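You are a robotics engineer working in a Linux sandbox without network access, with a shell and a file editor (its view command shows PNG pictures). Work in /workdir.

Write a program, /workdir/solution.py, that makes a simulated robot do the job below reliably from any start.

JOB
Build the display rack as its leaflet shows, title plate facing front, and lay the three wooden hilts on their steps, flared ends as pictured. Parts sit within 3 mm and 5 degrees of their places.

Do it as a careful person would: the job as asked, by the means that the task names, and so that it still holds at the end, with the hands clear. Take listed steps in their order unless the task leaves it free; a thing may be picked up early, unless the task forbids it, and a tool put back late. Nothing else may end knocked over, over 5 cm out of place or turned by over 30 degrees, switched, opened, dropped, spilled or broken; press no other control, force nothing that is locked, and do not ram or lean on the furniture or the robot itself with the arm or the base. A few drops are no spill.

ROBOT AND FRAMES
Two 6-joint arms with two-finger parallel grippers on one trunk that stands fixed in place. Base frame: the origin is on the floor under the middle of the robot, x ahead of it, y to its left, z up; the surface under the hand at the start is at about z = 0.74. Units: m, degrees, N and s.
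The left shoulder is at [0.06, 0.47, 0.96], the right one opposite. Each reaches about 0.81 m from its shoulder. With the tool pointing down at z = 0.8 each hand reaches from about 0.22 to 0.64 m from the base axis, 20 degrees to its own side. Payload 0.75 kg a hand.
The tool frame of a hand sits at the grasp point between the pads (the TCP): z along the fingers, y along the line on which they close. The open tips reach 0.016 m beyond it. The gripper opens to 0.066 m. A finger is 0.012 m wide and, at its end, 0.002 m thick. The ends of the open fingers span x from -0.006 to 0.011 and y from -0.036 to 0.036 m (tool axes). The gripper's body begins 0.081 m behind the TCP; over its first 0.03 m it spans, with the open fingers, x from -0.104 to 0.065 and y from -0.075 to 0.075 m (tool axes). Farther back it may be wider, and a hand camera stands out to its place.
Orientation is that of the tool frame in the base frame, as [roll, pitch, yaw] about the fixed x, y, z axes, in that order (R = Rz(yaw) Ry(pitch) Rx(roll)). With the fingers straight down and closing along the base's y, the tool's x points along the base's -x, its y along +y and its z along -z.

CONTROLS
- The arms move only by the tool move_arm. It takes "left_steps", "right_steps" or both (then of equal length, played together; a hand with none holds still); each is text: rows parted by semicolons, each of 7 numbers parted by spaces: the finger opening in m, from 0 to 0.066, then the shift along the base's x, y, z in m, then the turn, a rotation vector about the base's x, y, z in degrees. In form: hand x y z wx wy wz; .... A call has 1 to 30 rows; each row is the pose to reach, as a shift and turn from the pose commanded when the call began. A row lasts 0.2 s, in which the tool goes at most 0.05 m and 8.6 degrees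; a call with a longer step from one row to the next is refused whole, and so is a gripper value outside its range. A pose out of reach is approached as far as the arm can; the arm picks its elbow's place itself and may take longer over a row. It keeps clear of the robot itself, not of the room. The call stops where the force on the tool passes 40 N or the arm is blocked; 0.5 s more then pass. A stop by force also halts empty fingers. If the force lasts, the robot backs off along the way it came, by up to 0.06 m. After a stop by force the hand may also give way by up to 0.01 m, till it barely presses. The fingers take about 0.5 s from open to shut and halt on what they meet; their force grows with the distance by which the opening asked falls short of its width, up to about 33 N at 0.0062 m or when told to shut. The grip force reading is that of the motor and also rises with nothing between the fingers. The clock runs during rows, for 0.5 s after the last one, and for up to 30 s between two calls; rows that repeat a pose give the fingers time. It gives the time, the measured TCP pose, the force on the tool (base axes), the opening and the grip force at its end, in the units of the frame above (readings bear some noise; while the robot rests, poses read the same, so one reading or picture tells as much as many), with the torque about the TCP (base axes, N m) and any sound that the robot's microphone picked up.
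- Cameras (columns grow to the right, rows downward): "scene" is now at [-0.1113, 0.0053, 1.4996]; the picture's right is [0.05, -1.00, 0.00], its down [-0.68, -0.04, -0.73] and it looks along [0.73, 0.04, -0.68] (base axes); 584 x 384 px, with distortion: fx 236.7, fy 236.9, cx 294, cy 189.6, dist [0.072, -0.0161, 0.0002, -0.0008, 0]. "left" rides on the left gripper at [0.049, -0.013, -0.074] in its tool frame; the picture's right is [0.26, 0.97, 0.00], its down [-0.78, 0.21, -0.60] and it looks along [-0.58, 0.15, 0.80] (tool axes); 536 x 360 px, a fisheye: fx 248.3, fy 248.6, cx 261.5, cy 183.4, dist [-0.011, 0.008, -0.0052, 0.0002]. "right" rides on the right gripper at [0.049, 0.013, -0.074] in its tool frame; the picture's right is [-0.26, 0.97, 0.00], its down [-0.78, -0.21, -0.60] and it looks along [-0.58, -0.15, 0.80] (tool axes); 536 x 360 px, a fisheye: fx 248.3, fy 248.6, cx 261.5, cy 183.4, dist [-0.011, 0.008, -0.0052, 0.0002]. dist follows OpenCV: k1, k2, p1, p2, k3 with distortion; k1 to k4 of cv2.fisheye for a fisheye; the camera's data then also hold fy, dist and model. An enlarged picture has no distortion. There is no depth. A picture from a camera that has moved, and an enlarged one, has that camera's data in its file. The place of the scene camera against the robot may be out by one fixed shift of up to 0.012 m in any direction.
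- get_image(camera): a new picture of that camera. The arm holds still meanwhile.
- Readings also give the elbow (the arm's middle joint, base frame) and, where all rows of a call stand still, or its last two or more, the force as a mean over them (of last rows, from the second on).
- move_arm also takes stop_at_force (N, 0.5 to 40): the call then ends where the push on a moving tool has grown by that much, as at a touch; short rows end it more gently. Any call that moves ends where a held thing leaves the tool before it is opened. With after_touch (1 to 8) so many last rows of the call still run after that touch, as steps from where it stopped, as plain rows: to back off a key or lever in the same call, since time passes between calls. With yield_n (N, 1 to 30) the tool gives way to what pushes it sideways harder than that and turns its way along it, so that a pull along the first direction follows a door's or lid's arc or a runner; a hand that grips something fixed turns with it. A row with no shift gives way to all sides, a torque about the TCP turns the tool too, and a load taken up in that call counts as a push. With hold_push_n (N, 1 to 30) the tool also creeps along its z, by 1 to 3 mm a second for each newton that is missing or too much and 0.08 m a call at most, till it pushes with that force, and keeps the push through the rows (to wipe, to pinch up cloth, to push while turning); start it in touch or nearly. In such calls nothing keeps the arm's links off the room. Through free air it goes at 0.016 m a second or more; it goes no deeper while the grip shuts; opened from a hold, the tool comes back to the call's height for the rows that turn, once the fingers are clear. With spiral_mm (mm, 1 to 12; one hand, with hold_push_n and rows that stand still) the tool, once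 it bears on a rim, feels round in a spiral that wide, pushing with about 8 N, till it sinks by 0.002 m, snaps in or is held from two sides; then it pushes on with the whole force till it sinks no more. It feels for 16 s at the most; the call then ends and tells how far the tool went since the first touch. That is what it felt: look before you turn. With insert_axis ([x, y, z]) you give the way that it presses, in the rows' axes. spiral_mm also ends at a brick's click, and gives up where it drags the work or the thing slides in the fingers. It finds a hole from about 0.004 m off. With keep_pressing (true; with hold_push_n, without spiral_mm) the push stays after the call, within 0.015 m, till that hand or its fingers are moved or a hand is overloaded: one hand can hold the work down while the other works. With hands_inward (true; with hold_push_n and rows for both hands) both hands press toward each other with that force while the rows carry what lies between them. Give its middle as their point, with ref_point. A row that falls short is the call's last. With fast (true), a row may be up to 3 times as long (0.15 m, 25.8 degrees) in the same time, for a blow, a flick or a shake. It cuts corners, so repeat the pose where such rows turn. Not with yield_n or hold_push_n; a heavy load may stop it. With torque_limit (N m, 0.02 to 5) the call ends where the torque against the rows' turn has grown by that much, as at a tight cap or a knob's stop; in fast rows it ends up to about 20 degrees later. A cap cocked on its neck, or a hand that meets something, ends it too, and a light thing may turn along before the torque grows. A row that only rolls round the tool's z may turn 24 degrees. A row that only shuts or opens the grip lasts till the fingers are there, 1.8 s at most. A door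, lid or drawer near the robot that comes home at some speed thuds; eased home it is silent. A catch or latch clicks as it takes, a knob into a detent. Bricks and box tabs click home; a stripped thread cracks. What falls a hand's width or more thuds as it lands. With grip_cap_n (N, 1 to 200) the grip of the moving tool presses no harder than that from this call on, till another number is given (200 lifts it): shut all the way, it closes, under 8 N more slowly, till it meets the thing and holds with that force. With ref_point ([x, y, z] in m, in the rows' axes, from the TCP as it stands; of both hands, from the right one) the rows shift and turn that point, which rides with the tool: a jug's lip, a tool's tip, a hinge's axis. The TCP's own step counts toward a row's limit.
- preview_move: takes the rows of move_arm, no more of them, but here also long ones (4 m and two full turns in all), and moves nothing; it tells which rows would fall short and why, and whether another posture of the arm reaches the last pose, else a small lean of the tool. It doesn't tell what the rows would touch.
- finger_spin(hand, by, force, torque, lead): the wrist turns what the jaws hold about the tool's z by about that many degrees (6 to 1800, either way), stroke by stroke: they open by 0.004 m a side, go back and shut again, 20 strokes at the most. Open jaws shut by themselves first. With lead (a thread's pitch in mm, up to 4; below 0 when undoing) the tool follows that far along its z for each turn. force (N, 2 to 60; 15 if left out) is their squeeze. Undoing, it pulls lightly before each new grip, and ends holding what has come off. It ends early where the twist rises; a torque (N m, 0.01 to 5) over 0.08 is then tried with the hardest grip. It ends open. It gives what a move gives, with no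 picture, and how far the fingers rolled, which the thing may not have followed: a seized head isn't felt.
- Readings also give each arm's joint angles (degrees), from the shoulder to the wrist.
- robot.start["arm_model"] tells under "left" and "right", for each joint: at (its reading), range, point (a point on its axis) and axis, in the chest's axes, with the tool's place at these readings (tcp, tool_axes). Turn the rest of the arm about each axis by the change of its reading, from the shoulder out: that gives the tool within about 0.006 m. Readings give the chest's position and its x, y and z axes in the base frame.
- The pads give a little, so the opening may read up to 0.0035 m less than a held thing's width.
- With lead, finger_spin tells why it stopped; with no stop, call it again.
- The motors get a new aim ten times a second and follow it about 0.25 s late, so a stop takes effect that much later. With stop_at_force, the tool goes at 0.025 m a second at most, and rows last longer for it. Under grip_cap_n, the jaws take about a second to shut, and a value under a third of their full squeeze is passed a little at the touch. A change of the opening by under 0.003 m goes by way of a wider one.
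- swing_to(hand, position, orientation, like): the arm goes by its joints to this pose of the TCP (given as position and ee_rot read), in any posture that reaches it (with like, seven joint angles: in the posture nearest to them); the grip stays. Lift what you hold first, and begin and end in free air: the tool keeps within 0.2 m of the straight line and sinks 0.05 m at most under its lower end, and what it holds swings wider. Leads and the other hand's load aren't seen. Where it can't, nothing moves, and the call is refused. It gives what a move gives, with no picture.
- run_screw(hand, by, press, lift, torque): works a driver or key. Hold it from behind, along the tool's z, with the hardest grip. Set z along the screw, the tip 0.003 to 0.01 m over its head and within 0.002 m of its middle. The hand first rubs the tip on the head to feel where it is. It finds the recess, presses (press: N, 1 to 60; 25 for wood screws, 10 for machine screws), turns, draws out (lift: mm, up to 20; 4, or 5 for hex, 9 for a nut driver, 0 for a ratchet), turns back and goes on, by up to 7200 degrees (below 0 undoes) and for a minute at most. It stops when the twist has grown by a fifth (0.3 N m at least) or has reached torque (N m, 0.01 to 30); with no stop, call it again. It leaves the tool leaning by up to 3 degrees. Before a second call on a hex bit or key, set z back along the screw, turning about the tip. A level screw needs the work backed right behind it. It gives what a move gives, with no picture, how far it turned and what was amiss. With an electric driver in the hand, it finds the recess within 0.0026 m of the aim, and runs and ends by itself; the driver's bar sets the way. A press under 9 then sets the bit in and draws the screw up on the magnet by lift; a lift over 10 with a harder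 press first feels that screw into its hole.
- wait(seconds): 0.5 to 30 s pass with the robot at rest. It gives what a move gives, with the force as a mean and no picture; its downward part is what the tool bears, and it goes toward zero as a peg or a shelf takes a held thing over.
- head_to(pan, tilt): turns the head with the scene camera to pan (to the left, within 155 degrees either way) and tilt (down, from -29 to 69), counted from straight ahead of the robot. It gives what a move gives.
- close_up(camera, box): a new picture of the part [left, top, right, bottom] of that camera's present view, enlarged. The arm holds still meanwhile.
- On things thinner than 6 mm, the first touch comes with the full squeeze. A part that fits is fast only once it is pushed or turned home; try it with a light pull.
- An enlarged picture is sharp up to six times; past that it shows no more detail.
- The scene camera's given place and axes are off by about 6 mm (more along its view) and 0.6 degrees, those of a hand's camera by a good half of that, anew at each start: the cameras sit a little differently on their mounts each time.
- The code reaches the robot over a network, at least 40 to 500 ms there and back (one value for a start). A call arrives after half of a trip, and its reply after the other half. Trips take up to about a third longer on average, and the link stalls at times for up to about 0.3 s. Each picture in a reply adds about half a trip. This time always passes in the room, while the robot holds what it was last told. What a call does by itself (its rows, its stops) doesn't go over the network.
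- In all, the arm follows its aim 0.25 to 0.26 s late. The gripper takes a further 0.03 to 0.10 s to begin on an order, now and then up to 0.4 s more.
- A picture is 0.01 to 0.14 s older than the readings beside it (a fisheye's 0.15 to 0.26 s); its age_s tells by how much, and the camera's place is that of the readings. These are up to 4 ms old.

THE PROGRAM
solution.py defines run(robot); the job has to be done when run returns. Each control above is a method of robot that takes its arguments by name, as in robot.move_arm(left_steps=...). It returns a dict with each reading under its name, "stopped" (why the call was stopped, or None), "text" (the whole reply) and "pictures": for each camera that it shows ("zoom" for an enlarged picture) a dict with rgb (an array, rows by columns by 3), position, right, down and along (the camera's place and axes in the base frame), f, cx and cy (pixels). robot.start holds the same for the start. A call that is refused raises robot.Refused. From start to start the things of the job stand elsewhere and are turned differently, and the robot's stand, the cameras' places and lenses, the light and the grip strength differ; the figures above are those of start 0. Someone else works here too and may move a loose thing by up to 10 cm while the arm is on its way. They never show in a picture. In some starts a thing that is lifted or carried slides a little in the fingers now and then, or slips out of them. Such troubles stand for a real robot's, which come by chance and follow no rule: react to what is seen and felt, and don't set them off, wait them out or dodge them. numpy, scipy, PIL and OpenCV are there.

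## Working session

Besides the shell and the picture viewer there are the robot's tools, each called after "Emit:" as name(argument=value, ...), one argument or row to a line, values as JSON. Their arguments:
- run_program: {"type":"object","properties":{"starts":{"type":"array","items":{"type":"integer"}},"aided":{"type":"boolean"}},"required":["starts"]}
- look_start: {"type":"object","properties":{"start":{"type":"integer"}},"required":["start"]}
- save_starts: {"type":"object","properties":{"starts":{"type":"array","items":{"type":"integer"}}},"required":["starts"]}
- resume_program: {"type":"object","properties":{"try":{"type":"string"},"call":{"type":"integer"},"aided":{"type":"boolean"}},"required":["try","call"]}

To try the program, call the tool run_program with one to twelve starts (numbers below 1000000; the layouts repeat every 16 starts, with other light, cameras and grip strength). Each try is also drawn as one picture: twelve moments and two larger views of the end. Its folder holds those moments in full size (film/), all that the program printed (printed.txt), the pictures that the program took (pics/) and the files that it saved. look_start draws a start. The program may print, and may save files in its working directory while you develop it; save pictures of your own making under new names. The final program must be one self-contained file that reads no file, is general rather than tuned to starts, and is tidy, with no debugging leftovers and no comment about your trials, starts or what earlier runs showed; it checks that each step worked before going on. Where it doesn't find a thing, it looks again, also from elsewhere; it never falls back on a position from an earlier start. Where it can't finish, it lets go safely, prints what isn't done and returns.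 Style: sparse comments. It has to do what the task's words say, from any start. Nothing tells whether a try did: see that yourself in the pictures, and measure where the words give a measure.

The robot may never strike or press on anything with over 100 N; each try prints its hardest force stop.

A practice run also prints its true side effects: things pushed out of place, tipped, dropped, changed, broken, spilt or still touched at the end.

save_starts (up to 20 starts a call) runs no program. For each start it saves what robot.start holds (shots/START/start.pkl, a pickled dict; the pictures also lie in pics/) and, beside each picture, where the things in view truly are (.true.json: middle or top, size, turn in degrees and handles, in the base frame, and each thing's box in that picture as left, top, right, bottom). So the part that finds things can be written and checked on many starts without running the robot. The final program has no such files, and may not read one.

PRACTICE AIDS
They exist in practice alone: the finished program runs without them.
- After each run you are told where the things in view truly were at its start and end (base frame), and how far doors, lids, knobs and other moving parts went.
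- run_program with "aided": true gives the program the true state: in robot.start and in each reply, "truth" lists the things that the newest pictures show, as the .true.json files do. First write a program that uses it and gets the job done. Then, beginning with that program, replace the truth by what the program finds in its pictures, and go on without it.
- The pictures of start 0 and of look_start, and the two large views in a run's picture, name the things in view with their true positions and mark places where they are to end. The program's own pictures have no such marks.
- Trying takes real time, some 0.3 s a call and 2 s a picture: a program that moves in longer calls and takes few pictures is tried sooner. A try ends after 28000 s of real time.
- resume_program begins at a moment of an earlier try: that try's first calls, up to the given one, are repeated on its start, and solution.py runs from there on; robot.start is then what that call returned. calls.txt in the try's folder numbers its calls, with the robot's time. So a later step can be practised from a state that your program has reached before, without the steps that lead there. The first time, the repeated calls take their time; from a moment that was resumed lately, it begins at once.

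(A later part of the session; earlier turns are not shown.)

```bash
cd /workdir && cat src/i_job.py
```

```text
# ---------------------------------------------------------------- the job

SNUG, SLID = spread([1.2, 0.4, 1.2], [1.0, 3, 1.0]), spread([6, 0.6, 6], [2, 13, 2])


class Job:
    def __init__(self, robot):
        self.robot, self.bench = robot, Bench(robot)
        self.arms = {side: Arm(robot, side) for side in SIDES}
        self.goals = leaflet(self.bench.kinds, self.bench.plinth)

    # -- getting about

    def obstacles(self, arm):
        other = self.arms[-arm.side]
        things = [t for t in self.bench.things + [self.bench.room] if t is not arm.held]
        return Obstacles(solids_of([(t.world, t.shape) for t in things] + other.body(other.q)))

    def go(self, arm, T, opening=None):
        q = arm.solve(T, margin=0.0)
        if q is None:
            raise Trouble("the %s arm doesn't reach that far" % arm.name)
        arm.follow(arm.route(q, self.obstacles(arm), opening), opening=opening)

    def park(self, arm):
        if np.abs(arm.q - arm.rest).max() > 0.2:
            arm.follow(arm.route(arm.rest, self.obstacles(arm)))

    def move_by(self, arm, *shifts, **options):
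        """Takes the first of these shifts that the arm can make."""
        for shift in shifts:
            T = shifted(arm.tool.world, shift)
            if arm.line(T) is not None:
                return arm.glide(T, **options)

    def stand_off(self, arm, T, opening):
        """A pose behind a grasp from which the hand can look before it is near anything."""
        obstacles, poses = self.obstacles(arm), [backed(T, mm) for mm in (BACK_OFF, 60, 80, 100, 30)]
        poses = [P for P in poses if arm.line(P, T) is not None] or [T]
        return max(poses, key=lambda P: obstacles.clearance(arm.hand(P, opening), 15 * MM))

    def withdraw(self, arm):
        back = -arm.tool.world[:3, 2]
        self.move_by(arm, back * BACK_OFF * MM, back * 25 * MM, 30 * MM * EZ, touching=True)

    # -- seeing

    def silhouette(self, arm):
        return [Frame(T, shape=shape, grow=2 * MM) for T, shape in arm.hand(arm.tool.world, arm.width) + arm.limbs(arm.q)]

    def look(self, arm, parts=(), hosts=()):
        """Fits the camera, the parts within their priors and the hosts within their play."""
        bench = self.bench
        view = arm.picture()
        view.bystanders = arm.fingers + self.silhouette(self.arms[-arm.side])
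        things, blockers = bench.things, bench.things + [bench.room]
        fixed = [t for t in things if t not in parts]
        doubt, located = arm.doubt, False
        for arm.doubt in (doubt, 9 * doubt):
            arm.predict()
            fit = Fit([view], fixed, blockers, [arm.camera])
            if np.sqrt(np.diag(arm.expected)[:3].max()) > 1.5 * MM:
                fit.search()
            quality, count = fit.refine().quality()
            located = quality > 0.45
            if located or count < 150:
                break
        if not located:
            arm.doubt = doubt
            arm.predict()
        for part in parts:
            Fit([view], [part], blockers, [part]).search(3, 800)
        free = ([arm.camera] if located else []) + list(parts) + [host.expect(host.play) for host in hosts]
        fit = Fit([view], things, blockers, free).refine()
        if located:
            arm.learn()
        bench.balance([view])
        for part in parts:
            part.rate(fit)
        return fit

    def look_at_held(self, arm, hosts=()):
        part = arm.held
        start, found = part.T, []
        for sigma in (SNUG, SLID):
            part.expect(carried(sigma, inv(arm.tool.T @ pose(TIP * MM)) @ start), start)
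            if found:
                part.rate(Fit(views, [part], self.bench.things + [self.bench.room], [part]).search(4, 3000).refine())
            else:
                views = self.look(arm, [part], hosts).views
            found.append((part.merit - 0.05 * len(found), part.T))
            if part.merit > 0.62:
                break
        part.merit, part.T = max(found, key=lambda f: f[0])

    def survey(self, kinds, **options):
        for arm in self.arms.values():
            self.park(arm)
        views = self.bench.photograph([f for arm in self.arms.values() for f in self.silhouette(arm)])
        self.bench.hunt(kinds, views, **options)
        return views

    def get_bearings(self):
        for arm in self.arms.values():
            arm.follow([arm.rest])
        base = self.bench.find_kit()
        for arm in self.arms.values():
            arm.base = base
            arm.place(arm.q)
        self.survey(self.bench.kinds)
        for arm in self.arms.values():
            for x, y, yaw, tilt in ((-0.12, 0.2, 0, 5), (-0.06, 0.26, 80, 20), (-0.1, 0.13, -80, -20)):
                T = pose([x, y * arm.side, 0.2], rot(EZ, yaw * arm.side) @ rot(EY, -tilt) @ DOWN)
                if arm.solve(T) is not None:
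                    self.go(arm, T)
                    view = self.look(arm).views[0]
                    if arm.mount_quality < 0.85:
                        arm.calibrate(view)
            self.park(arm)

    def search(self, kind):
        """Looks for a part: from the head, then from above with the hands."""
        bench = self.bench
        views = self.survey([kind])
        if not bench.loose(kind):
            bench.hunt([kind], views, thorough=True, enough=0.55)
        spots = sorted(grid((-0.26, -0.5), (0.24, 0.52), 0.17), key=lambda p: np.linalg.norm(p[:2] - kind.last_seen[:2]))
        for spot in spots:
            if bench.loose(kind):
                return
            for arm in sorted(self.arms.values(), key=lambda a: -a.side * spot[1]):
                T = self.vantage(arm, spot)
                if T is not None:
                    self.park(self.arms[-arm.side])
                    self.go(arm, T, WIDEST)
                    bench.hunt([kind], self.look(arm).views, spot[:2] + [[-0.11], [0.11]], thorough=True, enough=0.55)
                    break
        if not bench.loose(kind):
            raise Trouble("no %s is to be found" % kind.name)

    def vantage(self, arm, spot, distance=0.25):
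        """A pose of the tool from which the camera looks down on the spot."""
        options, obstacles = [], self.obstacles(arm)
        for yaw, lean in itertools.product(range(0, 360, 30), (-40, -20, 0, 20)):
            R = rot(EZ, yaw) @ rot(EX, 180 + lean)
            T = pose(spot, R) @ pose(-distance * unit([0, -0.25, 1])) @ arm.tool.T
            options.append((0.3 * strain(arm, T) + ((lean + 14) / 25) ** 2, T))

        def exact(low, T, _):
            return (low if obstacles.clearance(arm.body(arm.solve(T, margin=0.02), WIDEST)) > 25 * MM else NEVER), T

        return cheapest(options, exact)[1]

    def sight(self, arm, part):
        """Whether a loose part still lies as it did. If not, the view is searched for it."""
        bench, before = self.bench, part.world
        part.loosen(spread(2.5, 3))
        views = self.look(arm, [part]).views
        if part.merit < 0.6:
            bench.parts.remove(part)
            again = bench.examine(part.kind, before, views, TUMBLED)
            count = len(bench.parts)
            bench.hunt([part.kind], views, part.centre[:2] + [[-0.12], [0.12]], thorough=True,
                       enough=max(0.5, part.merit + 0.04, again.merit + 0.02))
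            if any(np.linalg.norm(p.centre - part.centre) < part.kind.radius for p in bench.parts[count:]):
                return False
            if again.merit > part.merit + 0.03:
                part.T, part.merit = again.T, again.merit
            if part.merit < 0.45 or not bench.missing(part.kind):
                bench.refuted.append(part)
                return False
            bench.parts.append(part)
        distance, turn = gap(before @ pose(part.kind.centre), part.world @ pose(part.kind.centre))
        return distance < 8 * MM and turn < 10

    # -- taking and giving

    def close_on(self, arm, part, grasp):
        for back in (9, 3, 0):
            arm.glide(backed(part.world @ grasp.T, back), rest=back == 0)
        T = part.world @ grasp.T
        arm.grip(0)
        if not EMPTY < arm.width or abs(arm.width - grasp.width + 1) > 5:
            part.misses.append(T)
            arm.grip(grasp.opening)
            self.withdraw(arm)
            raise Trouble("the %s wasn't caught" % part.name)
        between_fingers = inv(arm.tool.world) @ T
        part.parent, part.T = arm.camera, arm.tool.T @ pose(between_fingers[:3, 3] * [1, 0, 1]) @ inv(grasp.T)
        arm.held = part

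    def pick(self, arm, part, grasp, lift):
        self.park(self.arms[-arm.side])
        part.kind.last_seen = part.centre
        self.go(arm, self.stand_off(arm, part.world @ grasp.T, grasp.opening), grasp.opening)
        if not self.sight(arm, part):
            return
        arm.glide(backed(part.world @ grasp.T, 20))
        self.look(arm, [part.loosen(spread(1, 1))])
        self.close_on(arm, part, grasp)
        if lift:
            self.move_by(arm, 22 * MM * EZ, 12 * MM * EZ, speed=0.25, touching=True)
            self.move_by(arm, 50 * MM * EZ, 25 * MM * EZ)
        self.look_at_held(arm)

    def let_go(self, arm, by=10):
        part, arm.held = arm.held, None
        if part.parent is arm.camera:
            part.attach(None)
        arm.relax()
        arm.grip(min(arm.width + by, WIDEST))
        self.withdraw(arm)

    def hand_over(self, giver, X, grasp):
        taker, part = self.arms[-giver.side], giver.held
        self.park(taker)
        self.go(giver, giver.tool_for(X))
        self.look_at_held(giver)
        self.go(taker, self.stand_off(taker, part.world @ grasp.T, grasp.opening), grasp.opening)
        for back in (20, None):
            self.look(taker, [part.loosen(spread(1.5, 1))])
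            if back:
                taker.glide(backed(part.world @ grasp.T, back))
        self.close_on(taker, part, grasp)
        self.let_go(giver, 14)
        self.park(giver)
        self.look_at_held(taker)

    def put_down(self, arm):
        """Lays what the hand holds on a free spot, to be found and taken anew."""
        part, obstacles = arm.held, self.obstacles(arm)
        low = (part.shape.points @ part.world[2, :3]).min()
        options = []
        for spot, yaw in itertools.product(grid((-0.17, -0.41), (0.16, 0.41), 0.04), (0, -40, 40)):
            R = rot(EZ, yaw) @ part.world[:3, :3]
            X = pose(spot - R @ part.kind.centre * [1, 1, 0] + EZ * (3 * MM - low), R)
            options.append((strain(arm, arm.tool_for(X)) + 2 * strain(arm, arm.tool_for(shifted(X, 0.05 * EZ))), X))

        def exact(cost, X, _):
            body = arm.hand(arm.tool_for(X), arm.width + 10) + [(shifted(X, 7 * MM * EZ), part.shape)]
            return cost + 3 * tight(obstacles, body), X

        X = cheapest(options, exact, most=300)[1]
        if X is not None:
            self.go(arm, arm.tool_for(shifted(X, 0.05 * EZ)))
            arm.glide(arm.tool_for(shifted(X, -3 * MM * EZ)), 0.25, touching=True)
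        self.let_go(arm)
        self.bench.parts.remove(part)
        part.kind.last_seen = part.centre

    # -- setting in

    def slant(self, arm, goal):
        """A sideways drift for the approach that keeps the big joints turning one way and the part clear."""
        q, obstacles = arm.solve(arm.tool_for(goal.before(0)), margin=0.0), self.obstacles(arm)
        if q is None:
            raise Trouble("the %s arm doesn't reach the place" % arm.name)
        rates = np.linalg.inv(arm.motion(q, apply(goal.before(0), goal.nose)))[:3, :3]

        def worth(u):
            margin = np.abs(rates @ (goal.way - u)) / np.linalg.norm(np.cross(rates, goal.way), axis=1)
            X = goal.before(14, 14 * MM * u)
            room = obstacles.clearance([(X, goal.kind.shape)] + arm.hand(arm.tool_for(X), arm.width), 5 * MM)
            return min(margin.min(), 0.2) + 0.08 * room / MM

        return max((0.22 * rot(goal.way, a) @ EX for a in range(0, 360, 30)), key=worth)

    def enter(self, arm, goal):
        """Tries until the nose is in the hole, aiming where the misses so far make it likeliest."""
        part, way = arm.held, goal.way
        steps = np.arange(-2.4, 2.5, 0.2)
        places = np.array([a * EX + b * np.cross(way, EX) for a in steps for b in steps])
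        catch = 0.8 * np.exp(-0.5 * (np.linalg.norm(places[:, None] - places, axis=2) / 0.6) ** 4)
        belief = (1 + (places ** 2).sum(1) / 0.3) ** -2.5
        top = 14 if goal.leaves else 9
        u = self.slant(arm, goal) * goal.leaves
        for _ in range(14):
            aim = places[np.argmax(catch @ belief)]

            def stop(mm):
                return arm.tool_for(goal.before(mm, (aim + u * max(mm - 1.5, 0)) * MM))

            arm.glide(stop(top), touching=True)
            arm.glide(stop(top / 2 + 0.5), 0.15, rest=1)
            self.look_at_held(arm, goal.hosts)
            if part.merit < 0.35:
                raise Trouble("the %s can't be seen in the fingers" % part.name)
            for mm in (4, 1.8, 0.9):
                arm.inch(stop(mm), apply(part.world, goal.nose), way)
                aside = goal.error(part.world)[1]
                if mm < 2 and np.linalg.norm(aside - aim) < 0.35:
                    break
            if np.linalg.norm(aside - aim) > 1.0:
                continue
            arm.inch(stop(-4.5 if goal.firm else -9), apply(part.world, goal.nose), way, touching=True)
            if goal.error(part.world)[0] < goal.depth - (1.6 if goal.firm else 6):
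                return
            belief = belief * (1 - catch[np.argmin(np.linalg.norm(places - aside, axis=1))])
        raise Trouble("the %s doesn't go in" % part.name)

    def drive_home(self, arm, goal):
        part = arm.held
        for push in (4, 6, 8):
            short = goal.error(part.world)[0]
            if goal.firm:
                self.move_by(arm, goal.way * (short + push) * MM, speed=0.1, touching=True)
                arm.relax()
            else:
                arm.glide(arm.tool_for(shifted(goal.world, -goal.way * min(short, 3) * MM)), 0.2, touching=True)
                self.look_at_held(arm, goal.hosts)
                for _ in range(4):
                    if abs(goal.error(part.world)[0]) > 0.3:
                        self.move_by(arm, goal.way * goal.error(part.world)[0] * MM, speed=0.1, rest=1)
            self.look_at_held(arm, goal.hosts)
            if abs(goal.error(part.world)[0]) < (1.5 if goal.firm else 0.5):
                return True
        return not goal.firm

    def set_in(self, arm, goal):
        part = arm.held
        if not goal.engaged(part):
            self.go(arm, arm.tool_for(goal.before(35)) if arm.solve(arm.tool_for(goal.before(35))) is not None
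                    else arm.tool_for(goal.before(20)))
            self.look_at_held(arm, goal.hosts)
        for _ in range(3):
            if goal.error(part.world)[0] > goal.depth - 3:
                self.enter(arm, goal)
            if self.drive_home(arm, goal):
                break
            arm.glide(arm.tool_for(goal.before(8)), touching=True)
        else:
            raise Trouble("the %s jams" % part.name)
        self.let_go(arm)
        self.look(arm, [part.loosen(spread(1.2, 1.5))], goal.hosts)

    # -- the steps

    def advance(self, goal):
        """Does what comes next for this goal."""
        bench = self.bench
        arm = next((a for a in self.arms.values() if a.held), None)
        if arm is None:
            arm, part, grasp = Planner(bench, self.arms, goal).fetch(bench.loose(goal.kind))
            return self.pick(arm, part, grasp, lift=not goal.engaged(part))
        part = arm.held
        if not goal.engaged(part):
            grasp = Grasp(inv(part.world) @ arm.tool.world, arm.width + 1)
            planner = Planner(bench, self.arms, goal)
            plan = planner.onward(arm, grasp, 1)[1]
            plan = planner.onward(arm, grasp, 2)[1] if plan is None else plan
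            if plan is None:
                return self.put_down(arm)
            if isinstance(plan, tuple):
                return self.hand_over(arm, *plan)
            part.T = part.T @ inv(plan)
        self.park(self.arms[-arm.side])
        self.set_in(arm, goal)
        if part.merit < 0.4:
            bench.parts.remove(part)
        elif goal.met(part):
            goal.book(part)

    def recover(self, give_up):
        for arm in self.arms.values():
            if arm.held and arm.width < EMPTY:
                arm.held.kind.last_seen = arm.held.centre
                self.bench.parts.remove(arm.held)
                arm.held = None
                arm.grip(30)
            if arm.held and give_up:
                self.put_down(arm)

    def achieve(self, goal):
        troubles = 0
        for _ in range(25):
            try:
                if not self.bench.loose(goal.kind):
                    self.search(goal.kind)
                self.advance(goal.stage(self.bench.loose(goal.kind)))
                if goal.part:
                    return
            except Trouble as trouble:
                print("%s: %s" % (goal.name, trouble))
                troubles += 1
                if troubles > 6:
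                    break
                self.recover(troubles % 2 == 0)
        raise Trouble("the %s isn't in place" % goal.name)

    def work(self):
        self.get_bearings()
        for goal in self.goals:
            self.achieve(goal)
        for arm in self.arms.values():
            self.park(arm)


def run(robot):
    job = Job(robot)
    try:
        job.work()
        print("The rack is built.")
    except Trouble as trouble:
        print("Stopped, since %s. Not done: %s." % (trouble, ", ".join(g.name for g in job.goals if g.part is None)))
```

```bash
cd /workdir && cat src/h_plan.py
```

```text
# ---------------------------------------------------------------- the leaflet's steps

class Goal:
    """A seat on a host. The nose, a point of the part, goes in first and so many mm deep."""

    way, firm, leaves = -EZ, True, True

    def __init__(self, name, kind, host, seat, depth, nose=(0, 0, 0)):
        self.name, self.kind, self.host, self.seat = name, kind, host, seat
        self.depth, self.nose, self.part = depth, np.array(nose) * MM, None

    @property
    def world(self):
        return self.host.part.world @ self.seat

    @property
    def hosts(self):
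        return [self.host.part]

    def stage(self, parts):
        return self

    def book(self, part):
        self.part, part.placed, part.play = part, True, spread([0.3 if self.firm else 1.5, 0.3, 0.3], 0.25)
        part.attach(self.host.part)

    def before(self, mm, aside=0.0):
        """The part's pose with its nose that far short of the hole."""
        return shifted(self.world, aside - self.way * (self.depth + mm) * MM)

    def error(self, T):
        """How far the nose is short of its seat and how far aside, in mm."""
        d = (apply(T, self.nose) - apply(self.world, self.nose)) / MM
        return -d @ self.way, d - self.way * (d @ self.way)

    def name_sides(self, part):
        """Of the poses that look the same, gives the part the one nearest to the seat."""
        part.T = part.T @ min(self.kind.turns, key=lambda S: gap(part.world @ S, self.world)[1])

    def engaged(self, part):
        T = min((part.world @ S for S in self.kind.turns), key=lambda T: gap(T, self.world)[1])
        short, aside = self.error(T)
        return -40 < short < self.depth - 3 and np.linalg.norm(aside) < 3 and gap(T, self.world)[1] < 12

    def met(self, part):
        centre = apply(self.world, self.kind.centre)
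        return np.linalg.norm(part.centre - centre) < 2 * MM and between(part.world[:3, 2], self.world[:3, 2]) < 3.5


class Window(Goal):
    """The rail on the line through both windows: first balanced in the right one, then centred."""

    way, firm = EY, False

    def __init__(self, kind, base, uprights, first=None):
        self.uprights, self.first, self.leaves = uprights, first, first is None
        self.y, face = (0, SLOT_Y - 9.5) if first else (-68, -SLOT_Y - 9.5)
        super().__init__("rail", kind, base, at(0, self.y, 0, 90), self.y + 116 - face, (116, 0, 0))

    @property
    def world(self):
        a, b = (apply(u.world, np.array([WINDOW_X, 0, WINDOW_Z]) * MM) for u in self.hosts)
        return pose((a + b) / 2, align(EY, b - a)) @ self.seat

    @property
    def hosts(self):
        return [u.part for u in self.uprights]

    def stage(self, parts):
        return self if self.engaged(parts[0]) and parts[0].centre[1] > -0.085 else self.first

    def engaged(self, part):
        ends = apply(part.world, np.outer(SIDES, self.nose))
        a, b = ends[np.argsort(ends[:, 1])]
        window = apply(self.hosts[0].world, np.array([WINDOW_X, 0, WINDOW_Z]) * MM)
        return a[1] < window[1] < b[1] + 6 * MM and np.linalg.norm(np.cross(window - a, unit(b - a))) < 5 * MM

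    def met(self, part):
        return self.first and self.engaged(part) and np.linalg.norm((part.centre - self.world[:3, 3]) * [0.4, 1, 0.4]) < 0.9 * MM


def leaflet(kinds, plinth):
    upright, rail, peg, saddle, plate, *hilts = kinds
    names = {-1: "right", 1: "left"}
    base = Goal("plinth", None, None, None, 0)
    base.part = plinth
    uprights = [Goal(names[j] + " upright", upright, base, at(SLOT_X, j * SLOT_Y, PLINTH_TOP), 15, (0, 0, -15)) for j in SIDES]
    tie = Window(rail, base, uprights, Window(rail, base, uprights))
    pegs = [Goal(names[j] + " peg", peg, tie, at(j * RAIL_HOLE, 0, 6.8 - 20.2), 20.2) for j in SIDES]
    saddles = [Goal("%s saddle of step %d" % (names[j], k + 1), saddle, host, at(STEPS[k][0], 0, STEPS[k][1]), 10.3, (0, 0, -10.3))
               for j, host in zip(SIDES, uprights) for k in (2, 1, 0)]
    title = Goal("title plate", plate, base, at(PLATE_X, 0, PLINTH_TOP - PLATE_DEPTH), PLATE_DEPTH)
    laid = [Goal(kind.name, kind, base, at(SLOT_X + x, 0, PLINTH_TOP + z + HILT_REST) @ pose(R=rot(EX, 90)), 9)
            for kind, (x, z) in zip(hilts, STEPS)]
    return uprights + [tie] + pegs + saddles + [title] + laid


# ---------------------------------------------------------------- choosing arms and grasps

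HANDOVER, NEVER = 2.5, np.inf
BACK_OFF = 45.0


def tight(obstacles, placed):
    room = obstacles.clearance(placed, 10 * MM, -0.6 * MM) / MM
    return (3 / (room + 1)) ** 2 if room > -0.6 else NEVER


def strain(arm, T):
    """The cost of a posture: a stretched arm and a straight wrist are hard to steer."""
    q = arm.solve(T, margin=0.02)
    if q is None:
        return NEVER
    limits = np.minimum(q - arm.chain.low, arm.chain.high - q)
    return (0.5 / max(q[2] - 0.2, 0.05)) ** 2 + (0.3 / max(q[4], 0.05)) ** 2 + 3 * np.exp(-limits.min() / 0.08)


def cheapest(options, exact, bound=NEVER, most=40):
    """Of pairs of a lower bound and an item, the one whose exact cost is least."""
    best = (bound, None)
    for low, item in sorted(options, key=lambda o: o[0])[:most]:
        if low >= best[0]:
            break
        cost, result = exact(low, item, best[0])
        if cost < best[0]:
            best = (cost, result)
    return best if best[1] is not None else (NEVER, None)


class Planner:
    """Finds the way of a part to one goal: a first grasp, then as many hand-overs as it takes."""

    def __init__(self, bench, arms, goal):
        self.bench, self.arms, self.goal, self.kind = bench, arms, goal, goal.kind
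        self.scene = self.obstacles([p for p in bench.loose(goal.kind) if p.parent is not None or goal.engaged(p)])
        self.known = {}

    def obstacles(self, without):
        things = self.bench.things + [self.bench.room]
        return Obstacles(solids_of((t.world, t.shape) for t in things if t not in without))

    def remembered(self, key, work):
            self.known[key] = work()

    def crowding(self, arm, obstacles, T, grasp):
        q = arm.solve(T, margin=0.02)
        cost = tight(obstacles, arm.hand(T, grasp.opening - 4) + arm.limbs(q))
        return cost + (0.3 * tight(obstacles, arm.hand(backed(T, 20), grasp.opening)) if cost < NEVER else 0)

    def placing(self, arm, grasp):
        """The cost of setting the part in with this grasp, and which of its like turns to use."""
        goal, seat, high = self.goal, self.goal.world, self.goal.before(16)
        options = []
        for S in self.kind.turns:
            T = seat @ S @ grasp.T
            cost = strain(arm, T)
            if cost < NEVER:
                eye = T @ arm.mount
                sight = unit(apply(seat, goal.nose) - eye[:3, 3])
                cost = max(cost, strain(arm, high @ S @ grasp.T)) + 1.5 * (1 - abs(sight @ goal.way)) ** 2
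                options.append((grasp.cost + cost + 3 * max(eye[2, 2] + 0.3, 0) + 0.1 * strain(arm, backed(T, 30)), S))

        def exact(low, S, _):
            cost = self.crowding(arm, self.scene, seat @ S @ grasp.T, grasp)
            if cost < NEVER:
                cost = max(cost, tight(self.scene, arm.hand(high @ S @ grasp.T, grasp.width)))
            return low + cost, S

        return cheapest([o for o in options if o[0] < NEVER], exact, most=12)

    def onward(self, arm, grasp, passes, bound=NEVER):
        """The cost from here on, and either the turn for the goal or the hand-over that comes next."""
        direct = self.remembered((arm, grasp), lambda: self.placing(arm, grasp))
        if passes == 0 or min(direct[0], bound) < HANDOVER + 1:
            return direct
        taker, mine = self.arms[-arm.side], grasp.T
        options = []
        for other in self.kind.grasps:
            rest = self.onward(taker, other, 0)[0] if passes == 1 else HANDOVER + 1 + other.cost
            for S in self.kind.turns[::1 + len(self.kind.turns) // 12] if rest < NEVER else ():
                T = S @ other.T
                apart = np.linalg.norm(apply(T, TIP * MM) - apply(mine, TIP * MM))
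                spread_ = between(T[:3, 2], mine[:3, 2])
                if apart > 9 * MM and (spread_ > 55 or apart > 0.1):
                    options.append((HANDOVER + rest + ((spread_ - 105) / 90) ** 2, (other, S, rest)))
        giver = Obstacles(solids_of(arm.hand(mine, grasp.width + 6) + arm.hand(backed(mine, 15), grasp.opening)[:2]))

        def exact(low, item, best):
            other, S, rest = item
            turned = other.turned(S)
            cost = low + tight(giver, taker.hand(turned.T, other.opening - 4))
            if cost < best and passes > 1:
                cost += self.remembered((taker, other, 1), lambda: self.onward(taker, other, 1))[0] - rest
            if cost >= best:
                return NEVER, None
            more, X = self.meeting(arm, grasp, taker, turned)
            return cost + more, (X, turned)

        handed = cheapest(options, exact, min(direct[0], bound), most=250 if passes == 1 else 60)
        return min(direct, handed, key=lambda plan: plan[0])

    def meeting(self, giver, grasp, taker, other):
        """Where in the air the part can change hands."""
        a, b = grasp.T, other.T
        across = unit(apply(a, [0, 0, -0.2]) - apply(b, [0, 0, -0.2])) * giver.side
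        middle = (a[:3, 3] + b[:3, 3]) / 2
        front = apply(giver.base, [0.37, 0, 0])
        place = np.array([min(front[0], -0.02), front[1], 0.13 + self.kind.radius * 0.6])
        options = []
        for roll, yaw in itertools.product(range(0, 360, 20), (-25, 0, 25)):
            R = rot(EZ, yaw) @ rot(EY, roll) @ align(across, EY)
            X = pose(place - R @ middle, R)
            eyes = (X @ a @ giver.mount)[2, 2], (X @ b @ taker.mount)[2, 2]
            if max(eyes) < 0.3:
                cost = strain(giver, X @ a)
                cost += strain(taker, X @ b) if cost < NEVER else 0
                if cost < NEVER and max(strain(giver, backed(X @ a, BACK_OFF)), strain(taker, backed(X @ b, BACK_OFF))) < NEVER:
                    options.append((0.5 * cost + sum(max(e + 0.5, 0) for e in eyes), X))

        def exact(low, X, _):
            bodies = [arm.hand(X @ T, 40) + arm.limbs(arm.solve(X @ T, margin=0.02)) for arm, T in ((giver, a), (taker, b))]
            clear = self.scene.clearance(bodies[0] + bodies[1] + [(X, self.kind.shape)], 25 * MM, 20 * MM) > 20 * MM
            clear = clear and Obstacles(solids_of(bodies[0][2:])).clearance(bodies[1][3:], 25 * MM, 20 * MM) > 20 * MM
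            return (low if clear else NEVER), X

        return cheapest(options, exact, most=8)

    def fetch(self, parts):
        """The arm, the part and the grasp to begin with."""
        options = []
        for part in parts:
            engaged, around = self.goal.engaged(part), self.obstacles([part])
            if engaged:
                self.goal.name_sides(part)
            awkward = 3.0 * (len(parts) > 1 and part.world[2, 2] < 0.9) + 20 * engaged
            for arm, grasp in itertools.product(self.arms.values(), self.kind.grasps):
                picks = []
                for S in self.kind.turns:
                    T = part.world @ S @ grasp.T
                    cost = strain(arm, T) if T[2, 2] < 0.1 else NEVER
                    if cost < NEVER:
                        cost += 0.2 * strain(arm, backed(T, BACK_OFF)) + 3 * max((T @ arm.mount)[2, 2] + 0.3, 0)
                        cost += 0.2 * strain(arm, self.goal.world @ S @ grasp.T if engaged else shifted(T, 0.04 * EZ))
                        picks.append((0.6 * cost + 3 * sum(gap(T, M)[1] < 25 for M in part.misses), S))

                def exact(low, S, _):
                    return low + self.crowding(arm, around, part.world @ S @ grasp.T, grasp), S

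                for cost, S in [cheapest([p], exact) for p in picks] if engaged else [cheapest(picks, exact, most=8)]:
                    if cost < NEVER:
                        options.append((cost - awkward, arm, part, grasp, S, engaged))

        def sliding(arm, grasp, S):
            T = self.goal.world @ S @ grasp.T
            cost = grasp.cost + strain(arm, T)
            return cost + self.crowding(arm, self.scene, T, grasp) if cost < NEVER else NEVER

        best = (NEVER, None)
        for passes in range(3):
            def total(low, option, bound):
                cost, arm, part, grasp, S, engaged = option
                if engaged:
                    return cost + sliding(arm, grasp, S), (arm, part, grasp.turned(S))
                return low - (HANDOVER + 1) * passes + self.onward(arm, grasp, passes, bound - low + (HANDOVER + 1) * passes)[0], (arm, part, grasp.turned(S))

            bounded = [(o[0] + (HANDOVER + 1) * passes + 0.5 * o[3].cost * (passes > 0), o) for o in options]
            best = min(best, cheapest(bounded, total, best[0], most=(2000, 25, 6)[passes]), key=lambda plan: plan[0])
        if best[1] is None:
            raise Trouble("no grasp takes the %s to its place" % self.kind.name)
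        return best[1]
```

```bash
cd /workdir && cat src/e_arm.py
```

```text
# ---------------------------------------------------------------- one arm, calibrated by what its camera sees

FRICTION = np.radians([0.31, 0.3, 0.44, 0.15, 0.1, 0.24])
LOAD_FRICTION = np.radians([0, 0.08, 0, 0, 0, 0])
SAG = np.radians([0, 0.17, 0.2, 1.5, 0.8, 0])
WANDER, EMPTY = spread(0.6, 0.12), 0.9
DOWN = np.diag([-1.0, 1, -1])
FOREARM_SHAPE = Shape().block((-45, 45), (-35, 35), (-20, 310))
UPPER_ARM_SHAPE = Shape().block((-35, 85), (-40, 40), (0, 330))


class Trouble(Exception):
    pass


class Arm:
    """Poses are in the kit's frame. The error state holds base, joint, local and mount offsets."""

    def __init__(self, robot, side):
        self.robot, self.side, self.name = robot, side, "left" if side > 0 else "right"
        start = robot.start
        self.chain = Chain(start["arm_model"][self.name], start["chest position"])
        self.base, self.mount = np.eye(4), nominal_mount(side)
        self.told = [offset(self.mount, inv(read_pose(start, self.name)) @ camera_pose(start["pictures"][self.name]))]
        self.mount_quality = 0.4
        self.error = np.zeros(24)
        self.doubt = np.diag(np.r_[spread(9, 0.7), np.radians(np.full(6, 1.6)), WANDER, spread(0.5, 0.3)] ** 2)
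        self.camera = Frame()
        self.tool = Frame(inv(self.mount), self.camera, PALM_SHAPES[side])
        self.fingers = [Frame(None, self.tool, FINGER_SHAPES[s], grow=0.8 * MM) for s in SIDES]
        self.held, self.q, self.opening = None, None, WIDEST
        self.bias, self.way = np.zeros(6), np.zeros(6)
        self.rest = self.solve(pose([0.2, 0.62 * side, 1.08], DOWN))
        self.read(start)
        self.calibrate(View(start["pictures"][self.name], self.camera))
        self.anchor()

    # -- model

    def calibrate(self, view):
        """Finds the camera's place on the hand from the empty fingers."""
        fingers = [Frame(f.T, self.tool, f.shape) for f in self.fingers]
        self.tool.T = inv(nominal_mount(self.side))
        self.tool.expect(carried(spread(3, 0.4), self.tool.T))
        quality = Fit([view], fingers, fingers, [self.tool]).search().refine().quality()[0]
        if quality > self.mount_quality:
            self.mount, self.mount_quality = inv(self.tool.T), quality
        self.tool.T = inv(nudge(self.mount, self.error[18:]))
        self.place(self.q)

    def camera_at(self, q, error=None):
        e = self.error if error is None else error
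        pivot = pose(self.chain.shoulder)
        base = self.base @ nudge(pivot, e[:6]) @ inv(pivot)
        return nudge(nudge(base @ self.chain.fk(q + e[6:12]), e[12:18]) @ self.mount, e[18:])

    def tool_at(self, q):
        return self.camera_at(q) @ self.tool.T

    def tool_for(self, X):
        """The tool's pose that puts the held part at X."""
        return X @ inv(self.held.T) @ self.tool.T

    def solve(self, T, margin=0.05):
        """Joint readings that put the tool there, with the wrist well off its singular posture."""
        e, pivot = self.error, pose(self.chain.shoulder)
        base = self.base @ nudge(pivot, e[:6]) @ inv(pivot)
        for q in self.chain.solutions(inv(base) @ T @ inv(nudge(np.eye(4), e[12:18])), margin):
            if q[4] > 0.1 + 2 * margin and q[2] > 0.3 + 2 * margin:
                return q - e[6:12]
        return None

    def sensitivity(self):
        T = self.camera_at(self.q)
        return np.array([offset(T, self.camera_at(self.q, self.error + d)) for d in np.eye(24) * 1e-5]).T / 1e-5

    def place(self, q):
        if self.q is not None:
            keep = np.ones(24)
            keep[12:18] = np.exp(-np.linalg.norm(q - self.q) / 0.5)
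            self.error, self.doubt = self.error * keep, self.doubt * np.outer(keep, keep)
            self.doubt[12:18, 12:18] += np.diag((1 - keep[12:18] ** 2) * WANDER ** 2)
        self.q, self.camera.T = q, self.camera_at(q)

    def predict(self):
        self.J = self.sensitivity()
        self.expected = self.J @ self.doubt @ self.J.T + np.diag(spread(0.15, 0.04) ** 2)
        return self.camera.expect(self.expected, self.camera_at(self.q))

    def learn(self):
        gain = self.doubt @ self.J.T @ np.linalg.inv(self.expected)
        self.error = self.error + gain @ offset(self.camera.mean, self.camera.T)
        self.doubt = self.doubt - gain @ (self.expected - self.camera.cov) @ gain.T
        self.tool.T = inv(nudge(self.mount, self.error[18:]))

    def hand(self, T, opening):
        return fingers_at(T, opening) + [(T, self.tool.shape)]

    def limbs(self, q):
        upper = self.base[:3, :3] @ rz(self.chain.way * q[0]) @ ry(q[1])
        shoulder = apply(self.base, self.chain.shoulder)
        return [(pose(shoulder + upper @ UPPER_ARM, upper @ ry(q[2])), FOREARM_SHAPE),
                (pose(shoulder, upper), UPPER_ARM_SHAPE)]

    def body(self, q, opening=None):
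        T = self.tool_at(q)
        load = [(T @ inv(self.tool.world) @ self.held.world, self.held.shape)] if self.held else []
        return self.hand(T, self.width if opening is None else opening) + load + self.limbs(q)

    # -- controls

    def read(self, reply):
        self.width = reply[self.name + "_grip_width"] / MM
        self.force = self.base[:3, :3] @ reply[self.name + "_contact_force"]
        for s, finger in zip(SIDES, self.fingers):
            finger.T = at(0, s * self.width / 2, 0)
        self.place(self.chain.from_reading(reply[self.name + "_joint angles"], read_pose(reply, self.name)))

    def picture(self):
        """A new view. Its camera data also tell where the joints have come to rest."""
        picture = self.robot.get_image(camera=self.name)["pictures"][self.name]
        read, nominal = self.chain.fk(self.q), nominal_mount(self.side)
        self.told.append(offset(nominal, inv(read) @ camera_pose(picture)))
        T = camera_pose(picture) @ inv(nudge(nominal, np.median(self.told, axis=0)))
        self.place(self.q + np.linalg.lstsq(self.chain.jacobian(self.q), offset(read, T), rcond=1e-3)[0])
        return View(picture, self.camera)

    def anchor(self):
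        """Makes the commanded pose a known one, where the arm is."""
        self.way = np.zeros(6)
        self.aim = self.q + self.lead(self.q, self.way)
        T = self.chain.fk(self.aim)
        self.read(self.robot.swing_to(hand=self.name, position=T[:3, 3].tolist(),
                                      orientation=Rotation.from_matrix(T[:3, :3]).as_euler("xyz", degrees=True).tolist(),
                                      like=np.degrees(np.insert(self.aim, 2, 0)).tolist()))

    def send(self, aims, opening=None, **options):
        """Plays commanded joint angles as rows."""
        self.opening = self.opening if opening is None else opening
        for k in range(0, len(aims), 30):
            start, rows = self.chain.fk(self.aim), []
            for self.aim in aims[k:k + 30]:
                T = self.chain.fk(self.aim)
                row = np.r_[self.opening * MM, T[:3, 3] - start[:3, 3], np.degrees(logr(T[:3, :3] @ start[:3, :3].T))]
                rows.append(" ".join("%.6f" % v for v in row))
            reply = self.robot.move_arm(**{self.name + "_steps": ";".join(rows)}, **options)
            self.read(reply)
            if reply["stopped"]:
                self.anchor()
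                raise Trouble("the %s arm was stopped: %s" % (self.name, reply["stopped"]))
            if self.held and self.width < EMPTY:
                raise Trouble("the %s slipped out" % self.held.name)

    def lead(self, q, way):
        """How far the command must lie from joints that last went that way."""
        T, axes, points = self.chain.links(q)
        weights = [(2, 7.8, blend(pose(points[1]), pose(points[2]), 0.75)[:3, 3]),
                   (3, 7.2, 0.38 * points[2] + 0.62 * points[3]), (6, 7.4, points[3] + 0.095 * T[:3, 2])]
        load = sum(w * (np.arange(6) < n) * np.cross(axes, p - points)[:, 2] for n, w, p in weights)
        return self.bias + SAG * load + way * (FRICTION + LOAD_FRICTION * np.abs(load))

    def follow(self, path, speed=1.0, rest=0, touching=False, **options):
        """Goes through joint readings, leading each joint by its friction and sag."""
        path = np.vstack([self.q, path])
        fine = np.vstack([np.linspace(a, b, 2 + int(np.abs(b - a).max() / 0.03))[1:] for a, b in zip(path, path[1:])])
        fine = np.vstack([self.q, fine])
        poses = [self.chain.fk(q) for q in fine]
        cost = [max(d / 0.036, a / 6.5) + 1e-6 for d, a in map(gap, poses, poses[1:])]
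        cost = np.r_[0, np.cumsum(cost)] / speed
        s = np.linspace(0, 1, 2 + int(1.25 * cost[-1]))[1:]
        s = cost[-1] * (s - 0.25 * np.sin(2 * np.pi * s) / (2 * np.pi))
        rows = np.array([np.interp(s, cost, column) for column in fine.T]).T
        way, turn, last, aims = self.way, self.q, self.q, []
        for q in rows:
            turned = way * (q - last) <= 0
            turn = np.where(turned, turn, q)
            way = np.where(np.abs(q - turn) > np.radians(0.04), np.sign(q - turn), way)
            aims.append(q + self.lead(q, way))
            last = q
        before, self.way = self.q, way
        self.send(self.shorten(aims) + aims[-1:] * rest, **options)
        miss = self.aim - self.q - self.lead(self.q, way)
        self.bias += miss * (not touching) * ((np.abs(self.q - before) > np.radians(0.08)) | (way * miss > 0))

    def shorten(self, aims):
        rows = [self.aim]
        for aim in aims:
            d, a = gap(self.chain.fk(rows[-1]), self.chain.fk(aim))
            rows.extend(np.linspace(rows[-1], aim, 2 + int(max(d / 0.046, a / 8)))[1:])
        return rows[1:]

    def line(self, T, start=None, margin=0.0):
        """Joint readings along a straight way of the tool, or None."""
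        A = self.tool_at(self.q) if start is None else start
        d, a = gap(A, T)
        path = [self.solve(blend(A, T, s), margin=margin) for s in np.linspace(0, 1, 2 + int(max(d / 0.012, a / 5)))[1:]]
        if any(q is None for q in path) or np.abs(np.diff(path, axis=0)).max(initial=0) > 0.7:
            return None
        return path

    def glide(self, T, speed=0.4, **options):
        path = self.line(T)
        if path is None or np.abs(path[0] - self.q).max() > 0.7:
            raise Trouble("the %s arm can't get there in a straight line" % self.name)
        self.follow(path, speed, **options)

    def motion(self, q, point):
        """How a point that rides with the tool shifts and turns by the joints."""
        T, axes, points = self.chain.links(q + self.error[6:12])
        R = self.base[:3, :3]
        local = apply(inv(self.tool_at(q)), point)
        return np.vstack([R @ np.cross(axes, apply(T, local) - points).T, R @ axes.T])

    def inch(self, T, point, way, **options):
        """A short step that turns no big joint back: that would cost a jump of the command and its noise."""
        move = T @ inv(self.tool_at(self.q))
        weights = block_diag((np.eye(3) - 0.8 * np.outer(way, way)) / (0.15 * MM), np.eye(3) / np.radians(0.2))
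        bound = self.way * (np.arange(6) < 3)
        step = lsq_linear(weights @ self.motion(self.q, point), weights @ np.r_[apply(move, point) - point, logr(move[:3, :3])],
                          (np.where(bound > 0, 0, -0.2), np.where(bound < 0, 0, 0.2)), method="bvls").x
        self.follow([self.q + step], 0.1, rest=1, **options)

    def grip(self, opening):
        self.send([self.aim] * 2, opening)

    def relax(self):
        """Takes the push off what the tool bears on."""
        self.way = np.zeros(6)
        self.send(self.shorten([self.q + self.lead(self.q, self.way)]))

    def route(self, goal, obstacles, opening=None, margin=22 * MM):
        """Waypoints to the goal that keep clear: straight out of tight places, and over the top if need be."""
        def clearance(q):
            return obstacles.clearance(self.body(q, opening), 80 * MM, -6 * MM)

        def free(a, b):
            sweep, s = max(np.abs(b - a) @ [0.7, 0.7, 0.5, 0.25, 0.25, 0.12], 1e-6), 0.0
            while s < 1:
                room = clearance(a + s * (b - a))
                if room < need:
                    return False
                s += (room - need + 15 * MM) / sweep
            return True

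        def exits(q):
            T, near = self.tool_at(q), clearance(q)
            inward = unit((apply(self.base, self.chain.shoulder) - T[:3, 3]) * [1, 1, 0])
            found = [([q], near)]
            for length, way in itertools.product((0.04, 0.09, 0.16, 0.24), (EZ, -T[:3, 2], unit(EZ + inward))):
                path = self.line(shifted(T, length * way), T)
                if path is not None and np.abs(path[-1] - q).max() < 1.2:
                    rooms = [clearance(p) for p in path[::2] + path[-1:]]
                    if min(rooms) > min(near, margin) - 2.5 * MM:
                        found.append(([q] + path, rooms[-1]))
            return found

        starts, ends = exits(self.q), exits(goal)
        rng = np.random.default_rng(0)
        for need in (margin, margin / 2, margin / 5):
            pairs = [(a, b) for (a, room_a), (b, room_b) in itertools.product(starts, ends) if min(room_a, room_b) > need]
            for a, b in sorted(pairs, key=lambda p: len(p[0]) + len(p[1]))[:40]:
                if free(a[-1], b[-1]):
                    return a[1:] + b[::-1]
            for _ in range(60 if pairs else 0):
                a, b = pairs[rng.integers(len(pairs))]
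                via = (a[-1] + b[-1]) / 2 + rng.normal([0, -0.5, 0, 0, 0, 0], 0.35)
                via = np.clip(via, np.maximum(self.chain.low + 0.1, [-9, -9, 0.5, -9, 0.3, -9]), self.chain.high - 0.1)
                if clearance(via) > need and free(a[-1], via) and free(via, b[-1]):
                    return a[1:] + [via] + b[::-1]
        raise Trouble("the %s arm finds no clear way" % self.name)
```

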